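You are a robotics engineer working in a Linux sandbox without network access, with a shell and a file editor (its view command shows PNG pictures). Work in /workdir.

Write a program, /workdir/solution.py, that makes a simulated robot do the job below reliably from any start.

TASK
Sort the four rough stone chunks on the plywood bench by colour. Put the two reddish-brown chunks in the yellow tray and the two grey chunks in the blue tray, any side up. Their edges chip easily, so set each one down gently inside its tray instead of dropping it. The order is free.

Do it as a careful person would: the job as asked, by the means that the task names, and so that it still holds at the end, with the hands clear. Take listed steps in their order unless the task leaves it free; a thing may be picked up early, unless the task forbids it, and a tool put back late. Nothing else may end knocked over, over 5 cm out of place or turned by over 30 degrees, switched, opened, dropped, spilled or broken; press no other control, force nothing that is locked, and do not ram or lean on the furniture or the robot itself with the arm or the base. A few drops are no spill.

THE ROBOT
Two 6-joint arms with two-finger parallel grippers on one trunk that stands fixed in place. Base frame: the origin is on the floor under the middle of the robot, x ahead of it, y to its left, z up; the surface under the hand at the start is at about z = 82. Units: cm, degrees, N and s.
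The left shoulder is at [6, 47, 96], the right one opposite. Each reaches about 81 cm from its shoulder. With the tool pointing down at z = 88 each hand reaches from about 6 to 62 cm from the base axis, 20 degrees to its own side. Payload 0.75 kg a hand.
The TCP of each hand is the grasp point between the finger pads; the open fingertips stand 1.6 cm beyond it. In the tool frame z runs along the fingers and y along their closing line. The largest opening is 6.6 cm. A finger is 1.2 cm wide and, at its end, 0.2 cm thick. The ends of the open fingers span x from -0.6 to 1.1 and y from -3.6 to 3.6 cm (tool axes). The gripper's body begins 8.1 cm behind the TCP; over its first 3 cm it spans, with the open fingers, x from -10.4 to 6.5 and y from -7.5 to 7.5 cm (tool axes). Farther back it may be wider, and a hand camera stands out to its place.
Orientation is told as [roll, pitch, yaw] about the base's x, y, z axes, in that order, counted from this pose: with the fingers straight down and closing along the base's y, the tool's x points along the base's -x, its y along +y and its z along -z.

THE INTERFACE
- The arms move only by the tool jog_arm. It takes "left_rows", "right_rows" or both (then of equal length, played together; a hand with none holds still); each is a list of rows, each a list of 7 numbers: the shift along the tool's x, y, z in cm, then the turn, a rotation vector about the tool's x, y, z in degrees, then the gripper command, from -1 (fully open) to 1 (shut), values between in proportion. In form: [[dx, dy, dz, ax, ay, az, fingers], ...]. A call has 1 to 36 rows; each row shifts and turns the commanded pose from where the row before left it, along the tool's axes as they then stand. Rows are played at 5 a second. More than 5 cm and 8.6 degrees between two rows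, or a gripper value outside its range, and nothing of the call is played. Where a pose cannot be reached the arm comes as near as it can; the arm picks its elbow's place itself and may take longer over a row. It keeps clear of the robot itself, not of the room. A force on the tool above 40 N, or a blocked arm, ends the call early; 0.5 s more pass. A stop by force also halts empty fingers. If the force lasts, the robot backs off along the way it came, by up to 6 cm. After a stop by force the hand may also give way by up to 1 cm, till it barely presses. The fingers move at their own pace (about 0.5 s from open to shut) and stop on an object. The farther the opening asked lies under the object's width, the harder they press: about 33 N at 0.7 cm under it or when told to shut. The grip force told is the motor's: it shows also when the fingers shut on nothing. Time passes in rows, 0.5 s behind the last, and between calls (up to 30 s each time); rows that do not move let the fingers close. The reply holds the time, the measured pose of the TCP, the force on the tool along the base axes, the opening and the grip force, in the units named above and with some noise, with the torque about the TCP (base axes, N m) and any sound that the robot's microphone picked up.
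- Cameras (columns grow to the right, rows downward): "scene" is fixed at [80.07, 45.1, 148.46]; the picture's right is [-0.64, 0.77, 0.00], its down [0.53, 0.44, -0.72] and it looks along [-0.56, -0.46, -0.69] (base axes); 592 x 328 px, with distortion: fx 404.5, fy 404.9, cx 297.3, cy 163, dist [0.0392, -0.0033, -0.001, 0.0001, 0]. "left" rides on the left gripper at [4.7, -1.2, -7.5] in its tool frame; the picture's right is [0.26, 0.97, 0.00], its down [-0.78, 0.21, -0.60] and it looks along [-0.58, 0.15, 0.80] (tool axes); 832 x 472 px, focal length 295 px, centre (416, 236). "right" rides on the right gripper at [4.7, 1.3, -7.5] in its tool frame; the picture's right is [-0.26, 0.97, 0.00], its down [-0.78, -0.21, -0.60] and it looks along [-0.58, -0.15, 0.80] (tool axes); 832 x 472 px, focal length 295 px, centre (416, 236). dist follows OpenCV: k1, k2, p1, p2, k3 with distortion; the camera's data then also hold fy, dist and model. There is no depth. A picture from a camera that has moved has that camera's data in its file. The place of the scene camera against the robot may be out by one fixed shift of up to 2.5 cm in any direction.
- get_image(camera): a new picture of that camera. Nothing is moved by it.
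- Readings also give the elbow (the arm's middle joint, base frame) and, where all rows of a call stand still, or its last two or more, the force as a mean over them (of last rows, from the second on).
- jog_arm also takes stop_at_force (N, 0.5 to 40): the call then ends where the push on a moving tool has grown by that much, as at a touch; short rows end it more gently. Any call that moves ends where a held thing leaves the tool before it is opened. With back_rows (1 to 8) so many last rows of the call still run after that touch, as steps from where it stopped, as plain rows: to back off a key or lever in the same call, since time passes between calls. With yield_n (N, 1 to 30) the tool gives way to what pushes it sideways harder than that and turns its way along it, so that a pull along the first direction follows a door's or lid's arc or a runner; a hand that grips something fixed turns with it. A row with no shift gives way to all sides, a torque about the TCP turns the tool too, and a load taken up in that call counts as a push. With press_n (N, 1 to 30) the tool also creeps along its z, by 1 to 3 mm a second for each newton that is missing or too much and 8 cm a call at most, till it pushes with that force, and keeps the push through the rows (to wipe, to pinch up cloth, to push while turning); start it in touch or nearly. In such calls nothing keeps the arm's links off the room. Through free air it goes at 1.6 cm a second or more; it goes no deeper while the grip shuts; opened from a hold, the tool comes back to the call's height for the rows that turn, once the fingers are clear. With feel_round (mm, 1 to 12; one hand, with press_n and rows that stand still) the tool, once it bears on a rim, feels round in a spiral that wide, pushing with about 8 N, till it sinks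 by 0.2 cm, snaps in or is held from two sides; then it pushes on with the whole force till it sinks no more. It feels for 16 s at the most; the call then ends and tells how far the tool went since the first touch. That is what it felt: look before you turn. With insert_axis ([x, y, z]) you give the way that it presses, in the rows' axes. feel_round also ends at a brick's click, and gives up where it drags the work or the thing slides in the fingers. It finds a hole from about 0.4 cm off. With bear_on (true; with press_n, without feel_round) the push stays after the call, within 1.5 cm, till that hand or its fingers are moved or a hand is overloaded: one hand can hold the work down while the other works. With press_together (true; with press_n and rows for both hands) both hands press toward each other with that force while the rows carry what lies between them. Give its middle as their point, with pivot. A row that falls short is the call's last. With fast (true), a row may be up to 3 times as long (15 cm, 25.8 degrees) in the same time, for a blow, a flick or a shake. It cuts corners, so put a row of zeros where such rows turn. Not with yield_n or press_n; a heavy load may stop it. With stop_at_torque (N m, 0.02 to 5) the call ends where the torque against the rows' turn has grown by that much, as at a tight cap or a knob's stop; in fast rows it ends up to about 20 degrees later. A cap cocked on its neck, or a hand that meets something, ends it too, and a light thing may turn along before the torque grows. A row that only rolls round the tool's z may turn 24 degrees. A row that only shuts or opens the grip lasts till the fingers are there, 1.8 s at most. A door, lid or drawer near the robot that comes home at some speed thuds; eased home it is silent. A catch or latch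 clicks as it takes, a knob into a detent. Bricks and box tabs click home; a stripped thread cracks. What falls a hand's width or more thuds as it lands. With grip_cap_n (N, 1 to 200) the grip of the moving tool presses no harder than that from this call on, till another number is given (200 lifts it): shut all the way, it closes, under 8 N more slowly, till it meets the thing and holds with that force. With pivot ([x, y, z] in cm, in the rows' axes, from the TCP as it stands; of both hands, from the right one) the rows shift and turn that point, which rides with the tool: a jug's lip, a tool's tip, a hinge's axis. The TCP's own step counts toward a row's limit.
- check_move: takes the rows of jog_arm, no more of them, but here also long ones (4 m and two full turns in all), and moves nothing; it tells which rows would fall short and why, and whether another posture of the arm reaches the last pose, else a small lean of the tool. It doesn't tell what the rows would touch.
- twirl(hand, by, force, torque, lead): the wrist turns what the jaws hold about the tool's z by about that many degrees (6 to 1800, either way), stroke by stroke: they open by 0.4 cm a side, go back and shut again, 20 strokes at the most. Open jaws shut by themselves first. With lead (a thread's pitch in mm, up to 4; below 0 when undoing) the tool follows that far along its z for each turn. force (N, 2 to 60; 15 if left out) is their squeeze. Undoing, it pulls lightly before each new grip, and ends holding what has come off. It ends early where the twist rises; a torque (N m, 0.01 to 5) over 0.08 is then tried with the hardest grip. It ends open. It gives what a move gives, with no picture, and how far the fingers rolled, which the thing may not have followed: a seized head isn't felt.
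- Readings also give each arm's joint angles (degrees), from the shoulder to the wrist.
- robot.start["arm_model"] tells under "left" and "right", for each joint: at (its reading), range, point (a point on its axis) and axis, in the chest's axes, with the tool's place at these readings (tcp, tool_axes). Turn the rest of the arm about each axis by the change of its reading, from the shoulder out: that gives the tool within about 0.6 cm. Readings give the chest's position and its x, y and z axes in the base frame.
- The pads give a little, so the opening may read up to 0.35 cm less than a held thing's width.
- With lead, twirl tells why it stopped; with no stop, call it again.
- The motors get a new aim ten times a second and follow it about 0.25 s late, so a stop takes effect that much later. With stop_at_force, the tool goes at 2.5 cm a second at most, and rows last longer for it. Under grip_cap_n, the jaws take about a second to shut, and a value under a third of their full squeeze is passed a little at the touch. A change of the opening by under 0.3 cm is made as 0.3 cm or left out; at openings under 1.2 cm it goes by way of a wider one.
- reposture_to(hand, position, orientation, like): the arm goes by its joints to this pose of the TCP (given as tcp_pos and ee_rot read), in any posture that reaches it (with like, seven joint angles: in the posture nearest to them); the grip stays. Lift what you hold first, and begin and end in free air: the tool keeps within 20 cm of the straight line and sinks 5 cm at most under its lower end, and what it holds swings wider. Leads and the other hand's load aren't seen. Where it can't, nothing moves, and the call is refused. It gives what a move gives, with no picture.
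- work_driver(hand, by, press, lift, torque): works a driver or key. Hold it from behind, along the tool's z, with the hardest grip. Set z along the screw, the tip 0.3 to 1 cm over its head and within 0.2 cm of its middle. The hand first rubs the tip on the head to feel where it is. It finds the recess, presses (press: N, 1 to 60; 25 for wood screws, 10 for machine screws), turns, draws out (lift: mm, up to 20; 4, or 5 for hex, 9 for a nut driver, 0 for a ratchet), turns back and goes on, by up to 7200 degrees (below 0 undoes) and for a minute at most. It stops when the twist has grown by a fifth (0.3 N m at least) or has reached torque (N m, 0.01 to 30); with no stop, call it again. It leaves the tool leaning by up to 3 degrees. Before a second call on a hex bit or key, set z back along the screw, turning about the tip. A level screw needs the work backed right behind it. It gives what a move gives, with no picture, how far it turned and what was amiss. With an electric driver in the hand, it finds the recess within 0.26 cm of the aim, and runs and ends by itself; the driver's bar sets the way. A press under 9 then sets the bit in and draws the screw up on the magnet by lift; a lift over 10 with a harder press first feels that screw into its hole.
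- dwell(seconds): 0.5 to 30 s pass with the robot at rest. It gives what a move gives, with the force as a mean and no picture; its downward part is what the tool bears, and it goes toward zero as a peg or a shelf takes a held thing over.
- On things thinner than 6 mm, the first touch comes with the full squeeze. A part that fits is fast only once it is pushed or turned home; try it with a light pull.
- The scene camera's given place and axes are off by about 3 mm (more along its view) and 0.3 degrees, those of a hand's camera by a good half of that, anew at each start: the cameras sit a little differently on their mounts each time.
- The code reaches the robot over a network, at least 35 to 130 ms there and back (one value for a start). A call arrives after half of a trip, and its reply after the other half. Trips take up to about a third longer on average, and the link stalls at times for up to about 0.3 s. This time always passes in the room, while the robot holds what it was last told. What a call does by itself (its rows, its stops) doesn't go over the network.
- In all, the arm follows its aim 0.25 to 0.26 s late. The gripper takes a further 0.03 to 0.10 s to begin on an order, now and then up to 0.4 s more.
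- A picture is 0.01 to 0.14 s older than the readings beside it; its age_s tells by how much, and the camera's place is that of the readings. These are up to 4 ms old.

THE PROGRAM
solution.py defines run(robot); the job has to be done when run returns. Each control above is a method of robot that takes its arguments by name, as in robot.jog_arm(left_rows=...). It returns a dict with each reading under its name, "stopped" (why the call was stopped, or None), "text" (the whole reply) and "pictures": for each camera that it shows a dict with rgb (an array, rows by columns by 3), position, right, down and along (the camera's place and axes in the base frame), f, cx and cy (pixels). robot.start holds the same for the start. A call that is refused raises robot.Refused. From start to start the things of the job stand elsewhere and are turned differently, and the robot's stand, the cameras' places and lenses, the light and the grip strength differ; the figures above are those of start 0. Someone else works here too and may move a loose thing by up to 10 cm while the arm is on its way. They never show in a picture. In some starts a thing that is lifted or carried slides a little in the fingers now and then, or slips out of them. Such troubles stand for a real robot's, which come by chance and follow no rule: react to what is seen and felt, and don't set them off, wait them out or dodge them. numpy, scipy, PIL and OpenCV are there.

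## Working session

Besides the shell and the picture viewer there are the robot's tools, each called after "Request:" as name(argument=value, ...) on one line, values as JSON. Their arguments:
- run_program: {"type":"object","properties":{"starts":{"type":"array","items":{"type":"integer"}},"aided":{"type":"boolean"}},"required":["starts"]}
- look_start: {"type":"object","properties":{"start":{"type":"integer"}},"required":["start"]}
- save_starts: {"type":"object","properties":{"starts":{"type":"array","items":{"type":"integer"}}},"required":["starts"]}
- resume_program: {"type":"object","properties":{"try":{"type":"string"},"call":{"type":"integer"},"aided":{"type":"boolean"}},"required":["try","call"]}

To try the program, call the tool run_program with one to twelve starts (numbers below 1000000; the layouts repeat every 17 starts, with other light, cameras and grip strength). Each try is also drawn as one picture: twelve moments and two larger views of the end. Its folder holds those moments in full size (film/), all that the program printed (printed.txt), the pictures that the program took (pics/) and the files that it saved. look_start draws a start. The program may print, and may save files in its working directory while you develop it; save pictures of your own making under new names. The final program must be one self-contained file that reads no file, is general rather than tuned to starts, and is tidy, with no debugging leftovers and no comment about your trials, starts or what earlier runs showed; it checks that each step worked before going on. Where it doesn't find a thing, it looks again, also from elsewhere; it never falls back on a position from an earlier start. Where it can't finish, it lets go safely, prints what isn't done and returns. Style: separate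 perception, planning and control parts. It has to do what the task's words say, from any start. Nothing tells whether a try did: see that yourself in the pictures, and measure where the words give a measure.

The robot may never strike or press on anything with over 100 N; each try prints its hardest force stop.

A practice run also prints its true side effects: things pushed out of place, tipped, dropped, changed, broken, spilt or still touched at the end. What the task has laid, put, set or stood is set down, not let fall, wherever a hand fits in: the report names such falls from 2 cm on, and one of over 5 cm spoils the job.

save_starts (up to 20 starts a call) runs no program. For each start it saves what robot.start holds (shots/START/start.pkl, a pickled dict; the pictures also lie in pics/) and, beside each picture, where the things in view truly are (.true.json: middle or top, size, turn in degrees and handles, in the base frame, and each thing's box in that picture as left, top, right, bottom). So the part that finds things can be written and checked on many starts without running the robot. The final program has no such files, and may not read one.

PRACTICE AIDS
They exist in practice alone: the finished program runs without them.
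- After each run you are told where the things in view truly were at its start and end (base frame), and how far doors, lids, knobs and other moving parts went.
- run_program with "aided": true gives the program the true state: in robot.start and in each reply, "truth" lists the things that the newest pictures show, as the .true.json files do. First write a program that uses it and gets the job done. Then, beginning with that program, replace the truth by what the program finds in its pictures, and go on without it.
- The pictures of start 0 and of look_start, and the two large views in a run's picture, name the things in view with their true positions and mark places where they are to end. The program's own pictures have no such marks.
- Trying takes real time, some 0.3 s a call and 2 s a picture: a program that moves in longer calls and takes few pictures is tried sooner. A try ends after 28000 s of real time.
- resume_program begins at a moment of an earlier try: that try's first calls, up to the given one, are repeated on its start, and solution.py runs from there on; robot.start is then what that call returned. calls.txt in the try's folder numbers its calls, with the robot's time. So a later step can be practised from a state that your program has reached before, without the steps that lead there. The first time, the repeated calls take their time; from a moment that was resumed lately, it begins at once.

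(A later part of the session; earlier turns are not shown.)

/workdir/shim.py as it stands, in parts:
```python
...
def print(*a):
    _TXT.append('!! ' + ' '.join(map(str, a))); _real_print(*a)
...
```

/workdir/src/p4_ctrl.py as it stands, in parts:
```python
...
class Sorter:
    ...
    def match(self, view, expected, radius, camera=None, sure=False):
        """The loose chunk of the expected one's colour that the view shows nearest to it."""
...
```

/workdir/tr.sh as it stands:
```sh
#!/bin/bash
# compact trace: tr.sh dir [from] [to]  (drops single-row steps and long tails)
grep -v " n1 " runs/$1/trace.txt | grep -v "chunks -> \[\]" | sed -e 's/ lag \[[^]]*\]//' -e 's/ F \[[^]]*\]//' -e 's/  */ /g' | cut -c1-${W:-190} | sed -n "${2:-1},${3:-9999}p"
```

Request:
run_program(starts=[6,9,10,12,16,3], aided=true)

```text
start 6: the program ran to its end; ended at 263 s after 238 calls; force stops 0; side effects: none; picture: runs/011_start6/film.png
truly, at the start (base frame, cm): rock sample middle [42.8, 12.2, 83.5], turned -97.0 degrees; parts tray middle [45.2, 30.1, 84.0], turned 67.0 degrees; rock sample middle [41.2, 2.1, 83.5], turned -97.0 degrees; parts tray middle [43.9, -14.3, 84.0], turned 33.0 degrees; rock sample middle [50.2, 13.1, 83.5], turned -166.0 degrees; rock sample middle [55.6, 6.2, 83.5], turned 160.0 degrees; battery cell middle [64.0, -12.9, 85.2], turned -70.0 degrees; circuit board middle [64.2, 19.1, 82.8], turned -92.0 degrees; blue servo horn middle [63.7, 35.6, 86.3], turned to -40.0 degrees (shut -80.0, open 80.0); circuit board middle [64.2, -0.9, 82.8], turned -89.0 degrees; circuit board middle [64.2, 9.1, 82.8], turned -90.0 degrees; servo middle [64.0, 37.1, 83.8], turned -86.0 degrees; red servo horn middle [64.3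, 43.7, 86.3], turned to 50.0 degrees (shut -80.0, open 80.0); battery cell middle [64.0, -30.9, 85.2], turned -70.0 degrees; servo middle [64.0, 45.1, 83.8], turned -96.0 degrees; servo tester dial middle [75.0, 24.0, 88.2], turned to 0.0 degrees (shut 0.0, open 120.0)
truly, at the end (base frame, cm): rock sample middle [43.9, 27.3, 83.9], turned -134.0 degrees; parts tray middle [44.8, 30.3, 84.0], turned 69.0 degrees; rock sample middle [46.7, -12.2, 83.9], turned -150.0 degrees; parts tray middle [44.0, -14.2, 84.0], turned 33.0 degrees; rock sample middle [46.2, 33.1, 83.9], turned -94.0 degrees; rock sample middle [41.3, -15.4, 83.9], turned 44.0 degrees; red servo horn middle [64.3, 43.7, 86.3], turned to 50.0 degrees (shut -80.0, open 80.0); blue servo horn middle [63.7, 35.6, 86.3], turned to -40.0 degrees (shut -80.0, open 80.0); iron lead middle [44.7, -72.1, 82.7]; servo middle [64.0, 45.1, 83.8], turned -96.0 degrees; servo middle [64.0, 37.1, 83.8], turned -86.0 degrees; soldering station switch middle [58.8, -64.0, 86.0], turned to -0.0 degrees (shut 0.0, open 24.0); battery cell middle [64.0, -30.9, 85.2], turned -70.0 degrees
truly, parts that move: blue servo horn turns from -80 (shut) to 80 (open) degrees: -40 at the start, -40 to -40 on the way, -40 at the end; red servo horn turns from -80 (shut) to 80 (open) degrees: 50 at the start, 50 to 50 on the way, 50 at the end; servo tester dial turns from 0 (shut) to 120 (open) degrees: 0 at the start, 0 to 0 on the way, 0 at the end; board programmer flash key slides from 0 (shut) to 3 (open) mm: -0 at the start, -0 to -0 on the way, -0 at the end; cell tester contact arm turns from 0 (shut) to 110 (open) degrees: 110 at the start, 110 to 110 on the way, 110 at the end; cell tester test key slides from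 0 (shut) to 3 (open) mm: -0 at the start, -0 to -0 on the way, -0 at the end; board programmer firmware dial turns from 0 (shut) to 120 (open) degrees: 0 at the start, 0 to 0 on the way, 0 at the end; board programmer safety lid turns from 0 (shut) to 100 (open) degrees: -0 at the start, -0 to -0 on the way, -0 at the end
the chunk came down on something
Done: 2 of 2 red chunks are known to lie in the yellow tray.
Done: 2 of 2 grey chunks are known to lie in the blue tray.

start 9: the program ran to its end; ended at 235 s after 201 calls; force stops 0; side effects: none; picture: runs/011_start9/film.png
truly, at the start (base frame, cm): rock sample middle [35.2, 8.6, 83.5], turned 22.0 degrees; parts tray middle [37.4, 33.4, 84.0], turned 69.0 degrees; rock sample middle [37.0, 0.8, 83.5], turned -56.0 degrees; parts tray middle [44.3, -18.3, 84.0], turned 80.0 degrees; rock sample middle [46.6, 12.4, 83.5], turned 14.0 degrees; rock sample middle [48.1, 2.3, 83.5], turned -85.0 degrees; battery cell middle [55.4, -17.0, 85.2], turned -70.0 degrees; circuit board middle [55.6, -5.0, 82.8], turned -89.0 degrees; blue servo horn middle [55.1, 31.5, 86.3], turned to -40.0 degrees (shut -80.0, open 80.0); circuit board middle [55.6, 15.0, 82.8], turned -92.0 degrees; circuit board middle [55.6, 5.0, 82.8], turned -90.0 degrees; servo middle [55.4, 33.0, 83.8], turned -86.0 degrees; red servo horn middle [55.7, 39.6, 86.3], turned to 50.0 degrees (shut -80.0, open 80.0); servo middle [55.4, 41.0, 83.8], turned -96.0 degrees; battery cell middle [55.4, -35.0, 85.2], turned -70.0 degrees
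truly, at the end (base frame, cm): rock sample middle [36.2, 29.9, 83.9], turned -119.0 degrees; parts tray middle [37.4, 33.4, 84.0], turned 68.0 degrees; rock sample middle [45.1, -14.0, 83.9], turned -109.0 degrees; parts tray middle [44.4, -18.2, 84.0], turned 80.0 degrees; rock sample middle [38.9, 36.0, 83.9], turned 74.0 degrees; rock sample middle [45.3, -19.5, 83.9], turned -57.0 degrees; red servo horn middle [55.7, 39.6, 86.3], turned to 50.0 degrees (shut -80.0, open 80.0); battery cell middle [55.4, -35.0, 85.2], turned -70.0 degrees; servo middle [55.4, 41.0, 83.8], turned -96.0 degrees; blue servo horn middle [55.1, 31.5, 86.3], turned to -40.0 degrees (shut -80.0, open 80.0); servo middle [55.4, 33.0, 83.8], turned -86.0 degrees; soldering station switch middle [53.8, -64.0, 86.0], turned to -0.0 degrees (shut 0.0, open 24.0); iron lead middle [39.7, -72.1, 82.7]; battery cell middle [55.4, -17.0, 85.2], turned -70.0 degrees; circuit board middle [55.6, 15.0, 82.8], turned -92.0 degrees; encoder test rig zero key middle [73.3, -51.0, 99.5], slid to -0.0 (shut 0.0, open 0.3)
truly, parts that move: blue servo horn turns from -80 (shut) to 80 (open) degrees: -40 at the start, -40 to -40 on the way, -40 at the end; red servo horn turns from -80 (shut) to 80 (open) degrees: 50 at the start, 50 to 50 on the way, 50 at the end; soldering station switch turns from 0 (shut) to 24 (open) degrees: -0 at the start, -0 to -0 on the way, -0 at the end; cell tester contact arm turns from 0 (shut) to 110 (open) degrees: 110 at the start, 110 to 110 on the way, 110 at the end; cell tester test key slides from 0 (shut) to 3 (open) mm: -0 at the start, -0 to -0 on the way, -0 at the end; board programmer flash key slides from 0 (shut) to 3 (open) mm: -0 at the start, -0 to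 -0 on the way, -0 at the end; servo tester dial turns from 0 (shut) to 120 (open) degrees: 0 at the start, 0 to 0 on the way, 0 at the end; board programmer safety lid turns from 0 (shut) to 100 (open) degrees: -0 at the start, -0 to -0 on the way, -0 at the end
the chunk is no longer where it was
Done: 2 of 2 red chunks are known to lie in the yellow tray.
Done: 2 of 2 grey chunks are known to lie in the blue tray.

start 10: the program ran to its end; ended at 258 s after 237 calls; force stops 0; side effects: none; picture: runs/011_start10/film.png
truly, at the start (base frame, cm): rock sample middle [44.8, 9.2, 83.5], turned -80.0 degrees; parts tray middle [46.5, 36.5, 84.0], turned -139.0 degrees; rock sample middle [37.8, -4.9, 83.5], turned -93.0 degrees; parts tray middle [50.9, -18.6, 84.0], turned 3.0 degrees; rock sample middle [54.1, 14.1, 83.5], turned 0.0 degrees; rock sample middle [56.4, 8.0, 83.5], turned -2.0 degrees; blue servo horn middle [63.7, 35.3, 86.3], turned to -40.0 degrees (shut -80.0, open 80.0); circuit board middle [64.2, 18.8, 82.8], turned -92.0 degrees; servo middle [64.0, 36.8, 83.8], turned -86.0 degrees; battery cell middle [64.0, -13.2, 85.2], turned -70.0 degrees; circuit board middle [64.2, 8.8, 82.8], turned -90.0 degrees; red servo horn middle [64.3, 43.4, 86.3], turned to 50.0 degrees (shut -80.0, open 80.0); servo middle [64.0, 44.8, 83.8], turned -96.0 degrees; circuit board middle [64.2, -1.2, 82.8], turned -89.0 degrees; servo tester dial middle [75.0, 24.0, 88.2], turned to 0.0 degrees (shut 0.0, open 120.0); battery cell middle [64.0, -31.2, 85.2], turned -70.0 degrees
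truly, at the end (base frame, cm): rock sample middle [48.8, 38.4, 83.9], turned 53.0 degrees; parts tray middle [46.3, 36.7, 84.0], turned -140.0 degrees; rock sample middle [54.6, -18.1, 83.9], turned 176.0 degrees; parts tray middle [51.0, -18.6, 84.0], turned 3.0 degrees; rock sample middle [43.9, 33.9, 83.9], turned 61.0 degrees; rock sample middle [48.6, -18.4, 83.9], turned 5.0 degrees; red servo horn middle [64.3, 43.4, 86.3], turned to 50.0 degrees (shut -80.0, open 80.0); servo middle [64.0, 44.8, 83.8], turned -96.0 degrees; iron lead middle [44.7, -72.1, 82.7]; servo middle [64.0, 36.8, 83.8], turned -86.0 degrees; battery cell middle [64.0, -31.2, 85.2], turned -70.0 degrees; soldering station switch middle [58.8, -64.0, 86.0], turned to -0.0 degrees (shut 0.0, open 24.0)
truly, parts that move: blue servo horn turns from -80 (shut) to 80 (open) degrees: -40 at the start, -40 to -40 on the way, -40 at the end; red servo horn turns from -80 (shut) to 80 (open) degrees: 50 at the start, 50 to 50 on the way, 50 at the end; servo tester dial turns from 0 (shut) to 120 (open) degrees: 0 at the start, 0 to 0 on the way, 0 at the end; board programmer flash key slides from 0 (shut) to 3 (open) mm: -0 at the start, -0 to -0 on the way, -0 at the end; soldering station switch turns from 0 (shut) to 24 (open) degrees: -0 at the start, -0 to -0 on the way, -0 at the end; cell tester contact arm turns from 0 (shut) to 110 (open) degrees: 110 at the start, 110 to 110 on the way, 110 at the end; cell tester test key slides from 0 (shut) to 3 (open) mm: -0 at the start, -0 to -0 on the way, -0 at the end; board programmer firmware dial turns from 0 (shut) to 120 (open) degrees: 0 at the start, 0 to 0 on the way, 0 at the end
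no chunk lies where one was expected
Done: 2 of 2 red chunks are known to lie in the yellow tray.
Done: 2 of 2 grey chunks are known to lie in the blue tray.

start 12: the program ran to its end; ended at 231 s after 227 calls; force stops 0; side effects: none; picture: runs/011_start12/film.png
truly, at the start (base frame, cm): rock sample middle [44.7, 3.2, 83.5], turned 165.0 degrees; parts tray middle [49.1, 16.6, 84.0], turned -11.0 degrees; rock sample middle [38.4, -9.1, 83.5], turned -84.0 degrees; parts tray middle [42.6, -20.4, 84.0], turned -171.0 degrees; rock sample middle [56.6, 6.1, 83.5], turned 1.0 degrees; rock sample middle [56.6, -2.7, 83.5], turned -118.0 degrees; battery cell middle [64.0, -23.8, 85.2], turned -70.0 degrees; circuit board middle [64.2, -11.8, 82.8], turned -89.0 degrees; battery cell middle [64.0, -41.8, 85.2], turned -70.0 degrees; circuit board middle [64.2, -1.8, 82.8], turned -90.0 degrees; board programmer flash key middle [74.2, -12.5, 86.5], slid to -0.0 (shut 0.0, open 0.3); cell tester contact arm middle [77.4, -25.0, 93.5], turned to 110.0 degrees (shut 0.0, open 110.0); circuit board middle [64.2, 8.2, 82.8], turned -92.0 degrees; blue servo horn middle [63.7, 24.7, 86.3], turned to -40.0 degrees (shut -80.0, open 80.0)
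truly, at the end (base frame, cm): rock sample middle [52.8, 16.1, 83.9], turned -173.0 degrees; parts tray middle [49.3, 16.7, 84.0], turned -11.0 degrees; rock sample middle [46.1, -19.7, 83.9], turned -179.0 degrees; parts tray middle [42.6, -20.4, 84.0], turned -171.0 degrees; rock sample middle [47.4, 17.5, 83.9], turned 29.0 degrees; rock sample middle [39.8, -20.5, 83.9], turned -169.0 degrees; battery cell middle [64.0, -41.8, 85.2], turned -70.0 degrees; blue servo horn middle [63.7, 24.7, 86.3], turned to -40.0 degrees (shut -80.0, open 80.0); servo middle [64.0, 26.2, 83.8], turned -86.0 degrees; battery cell middle [64.0, -23.8, 85.2], turned -70.0 degrees; soldering station switch middle [58.8, -69.0, 86.0], turned to -0.0 degrees (shut 0.0, open 24.0); iron lead middle [44.7, -77.1, 82.7]
truly, parts that move: board programmer flash key slides from 0 (shut) to 3 (open) mm: -0 at the start, -0 to -0 on the way, -0 at the end; cell tester contact arm turns from 0 (shut) to 110 (open) degrees: 110 at the start, 110 to 110 on the way, 110 at the end; blue servo horn turns from -80 (shut) to 80 (open) degrees: -40 at the start, -40 to -40 on the way, -40 at the end; red servo horn turns from -80 (shut) to 80 (open) degrees: 50 at the start, 50 to 50 on the way, 50 at the end; soldering station switch turns from 0 (shut) to 24 (open) degrees: -0 at the start, -0 to -0 on the way, -0 at the end; cell tester test key slides from 0 (shut) to 3 (open) mm: -0 at the start, -0 to -0 on the way, -0 at the end; servo tester dial turns from 0 (shut) to 120 (open) degrees: 0 at the start, 0 to 0 on the way, 0 at the end; board programmer safety lid turns from 0 (shut) to 100 (open) degrees: -0 at the start, -0 to -0 on the way, -0 at the end
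Done: 2 of 2 red chunks are known to lie in the yellow tray.
Done: 2 of 2 grey chunks are known to lie in the blue tray.

start 16: the program ran to its end; ended at 189 s after 187 calls; force stops 0; side effects: none; picture: runs/011_start16/film.png
truly, at the start (base frame, cm): rock sample middle [42.0, 4.1, 83.5], turned -70.0 degrees; parts tray middle [38.6, 26.2, 84.0], turned -6.0 degrees; rock sample middle [39.7, -4.8, 83.5], turned -170.0 degrees; parts tray middle [47.8, -29.1, 84.0], turned 57.0 degrees; rock sample middle [50.5, 8.5, 83.5], turned 107.0 degrees; rock sample middle [49.9, -1.0, 83.5], turned -151.0 degrees; battery cell middle [59.0, -20.0, 85.2], turned -70.0 degrees; circuit board middle [59.2, -8.0, 82.8], turned -89.0 degrees; circuit board middle [59.2, 2.0, 82.8], turned -90.0 degrees; board programmer flash key middle [69.2, -7.5, 86.5], slid to -0.0 (shut 0.0, open 0.3); circuit board middle [59.2, 12.0, 82.8], turned -92.0 degrees; battery cell middle [59.0, -38.0, 85.2], turned -70.0 degrees; cell tester contact arm middle [72.4, -20.0, 93.5], turned to 110.0 degrees (shut 0.0, open 110.0); blue servo horn middle [58.7, 28.5, 86.3], turned to -40.0 degrees (shut -80.0, open 80.0); cell tester test key middle [70.2, -28.0, 86.7], slid to -0.0 (shut 0.0, open 0.3); board programmer safety lid middle [71.3, 4.8, 87.6], turned to -0.0 degrees (shut 0.0, open 100.0)
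truly, at the end (base frame, cm): rock sample middle [41.7, 25.5, 83.9], turned -14.0 degrees; parts tray middle [38.7, 26.1, 84.0], turned -6.0 degrees; rock sample middle [50.2, -25.6, 83.9], turned 169.0 degrees; parts tray middle [47.9, -29.1, 84.0], turned 57.0 degrees; rock sample middle [35.7, 26.1, 83.9], turned 157.0 degrees; rock sample middle [47.0, -30.5, 83.9], turned -121.0 degrees; battery cell middle [59.0, -38.0, 85.2], turned -70.0 degrees; red servo horn middle [59.3, 36.6, 86.3], turned to 50.0 degrees (shut -80.0, open 80.0); servo middle [59.0, 38.0, 83.8], turned -96.0 degrees; blue servo horn middle [58.7, 28.5, 86.3], turned to -40.0 degrees (shut -80.0, open 80.0); servo middle [59.0, 30.0, 83.8], turned -86.0 degrees; iron lead middle [39.7, -72.1, 82.7]; battery cell middle [59.0, -20.0, 85.2], turned -70.0 degrees; encoder test rig zero key middle [73.3, -51.0, 99.5], slid to -0.0 (shut 0.0, open 0.3)
truly, parts that move: board programmer flash key slides from 0 (shut) to 3 (open) mm: -0 at the start, -0 to -0 on the way, -0 at the end; cell tester contact arm turns from 0 (shut) to 110 (open) degrees: 110 at the start, 110 to 110 on the way, 110 at the end; blue servo horn turns from -80 (shut) to 80 (open) degrees: -40 at the start, -40 to -40 on the way, -40 at the end; cell tester test key slides from 0 (shut) to 3 (open) mm: -0 at the start, -0 to -0 on the way, -0 at the end; board programmer safety lid turns from 0 (shut) to 100 (open) degrees: -0 at the start, -0 to -0 on the way, -0 at the end; red servo horn turns from -80 (shut) to 80 (open) degrees: 50 at the start, 50 to 50 on the way, 50 at the end; soldering station switch turns from 0 (shut) to 24 (open) degrees: -0 at the start, -0 to -0 on the way, -0 at the end; encoder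 test rig handwheel turns from 0 (shut) to 360 (open) degrees: 0 at the start, 0 to 0 on the way, 0 at the end
Done: 2 of 2 red chunks are known to lie in the yellow tray.
Done: 2 of 2 grey chunks are known to lie in the blue tray.

start 3: the program ran to its end; ended at 217 s after 207 calls; force stops 0; side effects: none; picture: runs/011_start3/film.png
truly, at the start (base frame, cm): rock sample middle [33.4, 0.2, 83.5], turned -165.0 degrees; parts tray middle [39.5, 24.2, 84.0], turned -6.0 degrees; rock sample middle [34.2, -6.9, 83.5], turned -177.0 degrees; parts tray middle [38.9, -21.7, 84.0], turned 57.0 degrees; rock sample middle [45.6, 7.6, 83.5], turned 28.0 degrees; rock sample middle [42.0, -3.0, 83.5], turned 101.0 degrees; battery cell middle [55.3, -17.0, 85.2], turned -70.0 degrees; circuit board middle [55.5, -5.0, 82.8], turned -89.0 degrees; circuit board middle [55.5, 15.0, 82.8], turned -92.0 degrees; circuit board middle [55.5, 5.0, 82.8], turned -90.0 degrees; blue servo horn middle [55.0, 31.5, 86.3], turned to -40.0 degrees (shut -80.0, open 80.0); servo middle [55.3, 33.0, 83.8], turned -86.0 degrees; battery cell middle [55.3, -35.0, 85.2], turned -70.0 degrees; board programmer flash key middle [69.2, -7.5, 86.5], slid to -0.0 (shut 0.0, open 0.3); cell tester contact arm middle [72.4, -20.0, 93.5], turned to 110.0 degrees (shut 0.0, open 110.0); servo tester dial middle [70.0, 24.0, 88.2], turned to 0.0 degrees (shut 0.0, open 120.0)
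truly, at the end (base frame, cm): rock sample middle [36.7, 24.4, 83.9], turned -35.0 degrees; parts tray middle [39.6, 24.1, 84.0], turned -6.0 degrees; rock sample middle [37.8, -24.8, 83.9], turned 165.0 degrees; parts tray middle [39.0, -21.7, 84.0], turned 57.0 degrees; rock sample middle [43.0, 23.7, 83.9], turned 18.0 degrees; rock sample middle [40.6, -18.6, 83.9], turned 42.0 degrees; red servo horn middle [55.6, 39.6, 86.3], turned to 50.0 degrees (shut -80.0, open 80.0); battery cell middle [55.3, -35.0, 85.2], turned -70.0 degrees; servo middle [55.3, 41.0, 83.8], turned -96.0 degrees; blue servo horn middle [55.0, 31.5, 86.3], turned to -40.0 degrees (shut -80.0, open 80.0); servo middle [55.3, 33.0, 83.8], turned -86.0 degrees; soldering station switch middle [53.8, -64.0, 86.0], turned to -0.0 degrees (shut 0.0, open 24.0); iron lead middle [39.7, -72.1, 82.7]; battery cell middle [55.3, -17.0, 85.2], turned -70.0 degrees; circuit board middle [55.5, 15.0, 82.8], turned -92.0 degrees; encoder test rig zero key middle [73.3, -51.0, 99.5], slid to -0.0 (shut 0.0, open 0.3)
truly, parts that move: blue servo horn turns from -80 (shut) to 80 (open) degrees: -40 at the start, -40 to -40 on the way, -40 at the end; board programmer flash key slides from 0 (shut) to 3 (open) mm: -0 at the start, -0 to -0 on the way, -0 at the end; cell tester contact arm turns from 0 (shut) to 110 (open) degrees: 110 at the start, 110 to 110 on the way, 110 at the end; servo tester dial turns from 0 (shut) to 120 (open) degrees: 0 at the start, 0 to 0 on the way, 0 at the end; cell tester test key slides from 0 (shut) to 3 (open) mm: -0 at the start, -0 to -0 on the way, -0 at the end; red servo horn turns from -80 (shut) to 80 (open) degrees: 50 at the start, 50 to 50 on the way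, 50 at the end; board programmer safety lid turns from 0 (shut) to 100 (open) degrees: -0 at the start, -0 to -0 on the way, -0 at the end; board programmer firmware dial turns from 0 (shut) to 120 (open) degrees: 0 at the start, 0 to 0 on the way, 0 at the end
the chunk slipped out of the fingers
Done: 2 of 2 red chunks are known to lie in the yellow tray.
Done: 2 of 2 grey chunks are known to lie in the blue tray.
```

```bash
cd /workdir && cat > desc.py <<'EOF'
import re,sys
for d in sys.argv[1:]:
    L=open(f'/workdir/runs/{d}/trace.txt').read().split('\n'); out=[]
    for i,l in enumerate(L):
        if l.startswith('>> feel_down'):
            z0=float(re.search(r'<\[(.*?)\]',l).group(1).split()[2]); tilt=re.search(r'\] -?\d+ \[(.*?)\]',l).group(1).split(); tilt=(float(tilt[0])**2+float(tilt[1])**2)**.5
            rows=[]
            for m in L[i+1:]:
                g=re.match(r'\s+(\d+) t\S+ (\w) n\d+ \[(.*?)\].*lag \[(.*?)\] F \[(.*?)\] gap (\S+) (\S+)',m)
                if not g: break
                rows.append((int(g[1]),g[2],[float(x) for x in g[3].split(',')],[float(x) for x in g[4].split()],[float(x) for x in g[5].split(',')],float(g[7])))
            if not rows: continue
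            hi=[r[4][2] for r in rows if r[2][2]>z0+1.0]
            out.append(f"{'set' if rows[0][5]>5 else 'pick'}{rows[0][0]}{rows[0][1]} p{tilt:.0f} dz{rows[-1][2][2]-z0:+.1f} F{max(r[4][2] for r in rows):.0f}/{max(hi or [0]):.0f} xy{(rows[-1][3][0]**2+rows[-1][3][1]**2)**.5:.1f}")
    print(d,' | '.join(out))
EOF
python desc.py 011_start{6,9,10,12,16,3}; grep -B22 -A3 '!! the chunk came' runs/011_start6/trace.txt | cut -c1-150; ./tr.sh 011_start10 | grep -B8 '!! no'
```

```text
011_start6 pick15l p1 dz+0.1 F6/6 xy0.2 | set34l p1 dz+0.0 F18/5 xy0.3 | pick60l p1 dz+0.4 F6/6 xy0.4 | set78l p1 dz-0.1 F18/6 xy0.4 | pick105r p8 dz+0.3 F6/6 xy0.2 | set123r p6 dz+0.1 F14/5 xy0.4 | pick152l p25 dz+0.3 F4/4 xy0.2 | set166l p24 dz+4.9 F4/4 xy0.0 | set174l p24 dz-0.0 F10/6 xy0.3 | pick199r p6 dz+0.4 F6/6 xy0.1 | set215r p4 dz-0.1 F11/6 xy0.3
011_start9 pick16r p2 dz+0.3 F7/7 xy0.3 | set34r p3 dz+0.0 F12/6 xy0.4 | pick60l p2 dz+0.3 F6/6 xy0.2 | set79l p1 dz-0.2 F16/6 xy0.6 | pick113r p23 dz+0.4 F4/4 xy0.2 | set130r p20 dz-0.1 F10/6 xy0.2 | pick159l p2 dz+0.3 F11/6 xy0.4 | set178l p1 dz-0.1 F18/6 xy0.3
011_start10 pick16r p1 dz+0.4 F7/6 xy0.4 | set34r p1 dz+0.2 F13/5 xy0.2 | pick60l p4 dz+0.4 F6/6 xy0.2 | set79l p3 dz-0.1 F15/5 xy0.3 | pick109l p7 dz+0.3 F5/5 xy0.2 | set128l p4 dz-0.1 F21/6 xy0.3 | pick157l p23 dz+0.3 F4/2 xy0.2 | set172l p24 dz-0.0 F9/5 xy0.2 | pick196r p7 dz+0.4 F6/6 xy0.2 | set214r p9 dz+0.1 F11/6 xy0.3
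011_start12 pick16r p4 dz+0.4 F6/6 xy0.3 | set34r p4 dz+0.1 F14/5 xy0.3 | pick60l p1 dz+0.2 F6/6 xy0.3 | set79l p2 dz-0.1 F18/5 xy0.3 | pick107l p13 dz+0.3 F5/5 xy0.2 | set125l p13 dz+0.0 F14/6 xy0.4 | pick155r p31 dz+0.4 F2/2 xy0.1 | set168r p30 dz+0.1 F8/5 xy0.2 | pick190r p4 dz+0.4 F7/7 xy0.2 | set206r p4 dz+0.3 F11/5 xy0.4
011_start16 pick16r p3 dz+0.2 F6/6 xy0.2 | set35r p4 dz+0.2 F12/5 xy0.4 | pick61l p1 dz+0.4 F6/6 xy0.2 | set79l p1 dz+0.0 F15/6 xy0.2 | pick104l p4 dz+0.3 F6/6 xy0.2 | set120l p3 dz-0.1 F18/6 xy0.4 | pick147r p17 dz+0.3 F4/4 xy0.2 | set165r p13 dz+0.0 F11/6 xy0.3
011_start3 pick16r p2 dz+0.3 F7/7 xy0.2 | set34r p2 dz-0.1 F15/6 xy0.5 | pick60r p3 dz+0.3 F7/7 xy0.3 | set79r p1 dz+1.0 F18/8 xy0.5 | pick102l p0 dz+0.4 F7/7 xy0.2 | set120l p1 dz-0.0 F17/6 xy0.4 | pick146l p0 dz+0.2 F8/6 xy0.2 | pick167l p0 dz+0.3 F6/6 xy0.2 | set184l p1 dz-0.0 F17/6 xy0.3
  154 t170.8 l n1 [53.97, 6.25, 87.35] [0.5, -24.5, -3.7] lag [-0.33 -0.17  0.15] F [-19.1, 19.4, 0.7] gap 6.56 0.1 
  155 t171.7 l n1 [54.49, 6.29, 86.43] [0.4, -24.6, -3.4] lag [-0.26 -0.1   0.23] F [-19.7, 18.7, 1.2] gap 6.56 0.1 
  156 t172.6 l n1 [54.96, 6.2, 85.47] [0.4, -24.6, -3.5] lag [-0.23 -0.17  0.27] F [-16.5, 14.9, 1.4] gap 6.56 0.0 
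  157 t173.4 l n1 [55.13, 6.16, 84.88] [0.4, -24.6, -3.4] lag [-0.32 -0.19  0.26] F [-19.8, 19.3, 2.6] gap 6.56 0.1 
  158 t174.2 l n1 [55.23, 6.15, 84.61] [0.4, -24.6, -3.4] lag [-0.35 -0.19  0.28] F [-20.7, 18.5, 1.6] gap 6.56 0.1 
  159 t175.0 l n1 [55.44, 6.24, 84.27] [0.5, -24.6, -3.5] lag [-0.25 -0.1   0.19] F [-20.2, 19.5, 2.7] gap 6.56 0.1 
  160 t175.8 l n1 [55.6, 6.2, 84.08] [0.4, -24.7, -3.5] lag [-0.2  -0.13  0.25] F [-20.1, 20.6, 2.4] gap 6.56 0.1 
     feel_down -> False 
  161 pic left
     chunks -> [<grey [56.29  6.52] w0 t0 s0.17 a17>] 
  162 t177.6 l n2 [55.71, 6.1, 84.09] [0.2, -24.9, -3.5] lag [-0.09 -0.23  0.26] F [-20.3, 20.2, 0.8] gap 4.51 27.3 
>> put_on_bench [., <grey [55.89  6.19] w1 t0 s0.18 a17>, <grasp yaw -3 p 24.0 r 0 w 4.33 o 6.60>, 2.09, [40.5  0.5], -17.42]
  163 t179.4 l n6 [55.55, 6.32, 90.62] [1.1, -24.3, -3.9] lag [-0.25 -0.01 -2.88] F [23.2, -23.2, -2.9] gap 4.48 25.8 
  164 t181.4 l n7 [40.68, 0.52, 91.19] [1.7, -22.2, -18.1] lag [ 0.08  0.05 -2.31] F [13.8, -22.8, -1.7] gap 4.48 26.7 
  165 t182.4 l n2 [40.61, 0.41, 90.02] [0.8, -23.3, -17.8] lag [ 0.01 -0.06 -0.98] F [8.7, -13.7, 1.3] gap 4.48 26.3 
>> feel_down [<[40.6   0.47 84.09] -17 [ -7.19 -22.9 ]>, [ 0.  0. -1.]]
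  166 t183.4 l n2 [40.6, 0.41, 90.01] [0.8, -23.3, -17.8] lag [ 0.   -0.06 -0.99] F [7.9, -12.9, 1.8] gap 4.48 26.4 
  167 t184.2 l n1 [40.54, 0.5, 89.36] [0.6, -23.6, -17.7] lag [-0.06  0.03 -0.64] F [7.0, -10.7, 2.6] gap 4.48 26.5 
  168 t185.0 l n1 [40.61, 0.42, 89.08] [0.2, -24.0, -17.5] lag [ 0.01 -0.05  0.08] F [3.9, -6.0, 3.9] gap 4.48 26.5 
  169 t185.8 l n1 [40.6, 0.34, 89.07] [0.0, -24.2, -17.5] lag [ 0.   -0.13  0.32] F [-0.4, 0.4, 3.9] gap 4.48 26.0 
  170 t186.6 l n1 [40.58, 0.44, 89.0] [0.2, -24.0, -17.5] lag [-0.02 -0.03 -0.35] F [-2.9, 5.4, -1.5] gap 4.48 26.4 
     feel_down -> True 
!! the chunk came down on something
>> put_on_bench [., <grey [55.89  6.19] w1 t0 s0.18 a17>, <grasp yaw -3 p 24.0 r 0 w 4.33 o 6.60>, 2.09, [40.5  0.5], -17.42]
  171 t188.0 l n4 [40.35, 0.86, 90.94] [2.0, -22.2, -18.2] lag [-0.25  0.39 -2.56] F [1.1, -0.1, -9.8] gap 4.48 26.1 
  172 t189.0 l n2 [40.38, 0.81, 91.01] [1.9, -22.3, -18.2] lag [-0.22  0.34 -2.49] F [0.6, -1.8, -10.6] gap 4.48 26.5 
 98 pic left
 fit_tray -> <yellow [46.99 36.04] 39> skew [ 3.46 -0.26 0.04] doubt 0.38 
 chunks -> [<red [49.54 37.89] w1 t1 s0.18 a16>] 
>> move_chunk [<grey [33.5 5.27] w1 t0 s0.10 a9>]
 99 t109.9 l n7 [30.31, 42.17, 105.74] [-0.4, 0.2, 0.4] gap 6.59 0.0 
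 100 t113.7 r n16 [31.4, 1.06, 98.34] [-0.2, -0.5, 61.8] gap 6.59 0.1 
 101 pic right
 chunks -> [<red [53.27 15.47] w1 t0 s0.18 a16>, <red [47.5 40.34] w1 t1 s0.17 a14>, <grey [ 55.27 -16.27] w0 t1 s0.16 a17>] 
!! no chunk lies where one was expected
```

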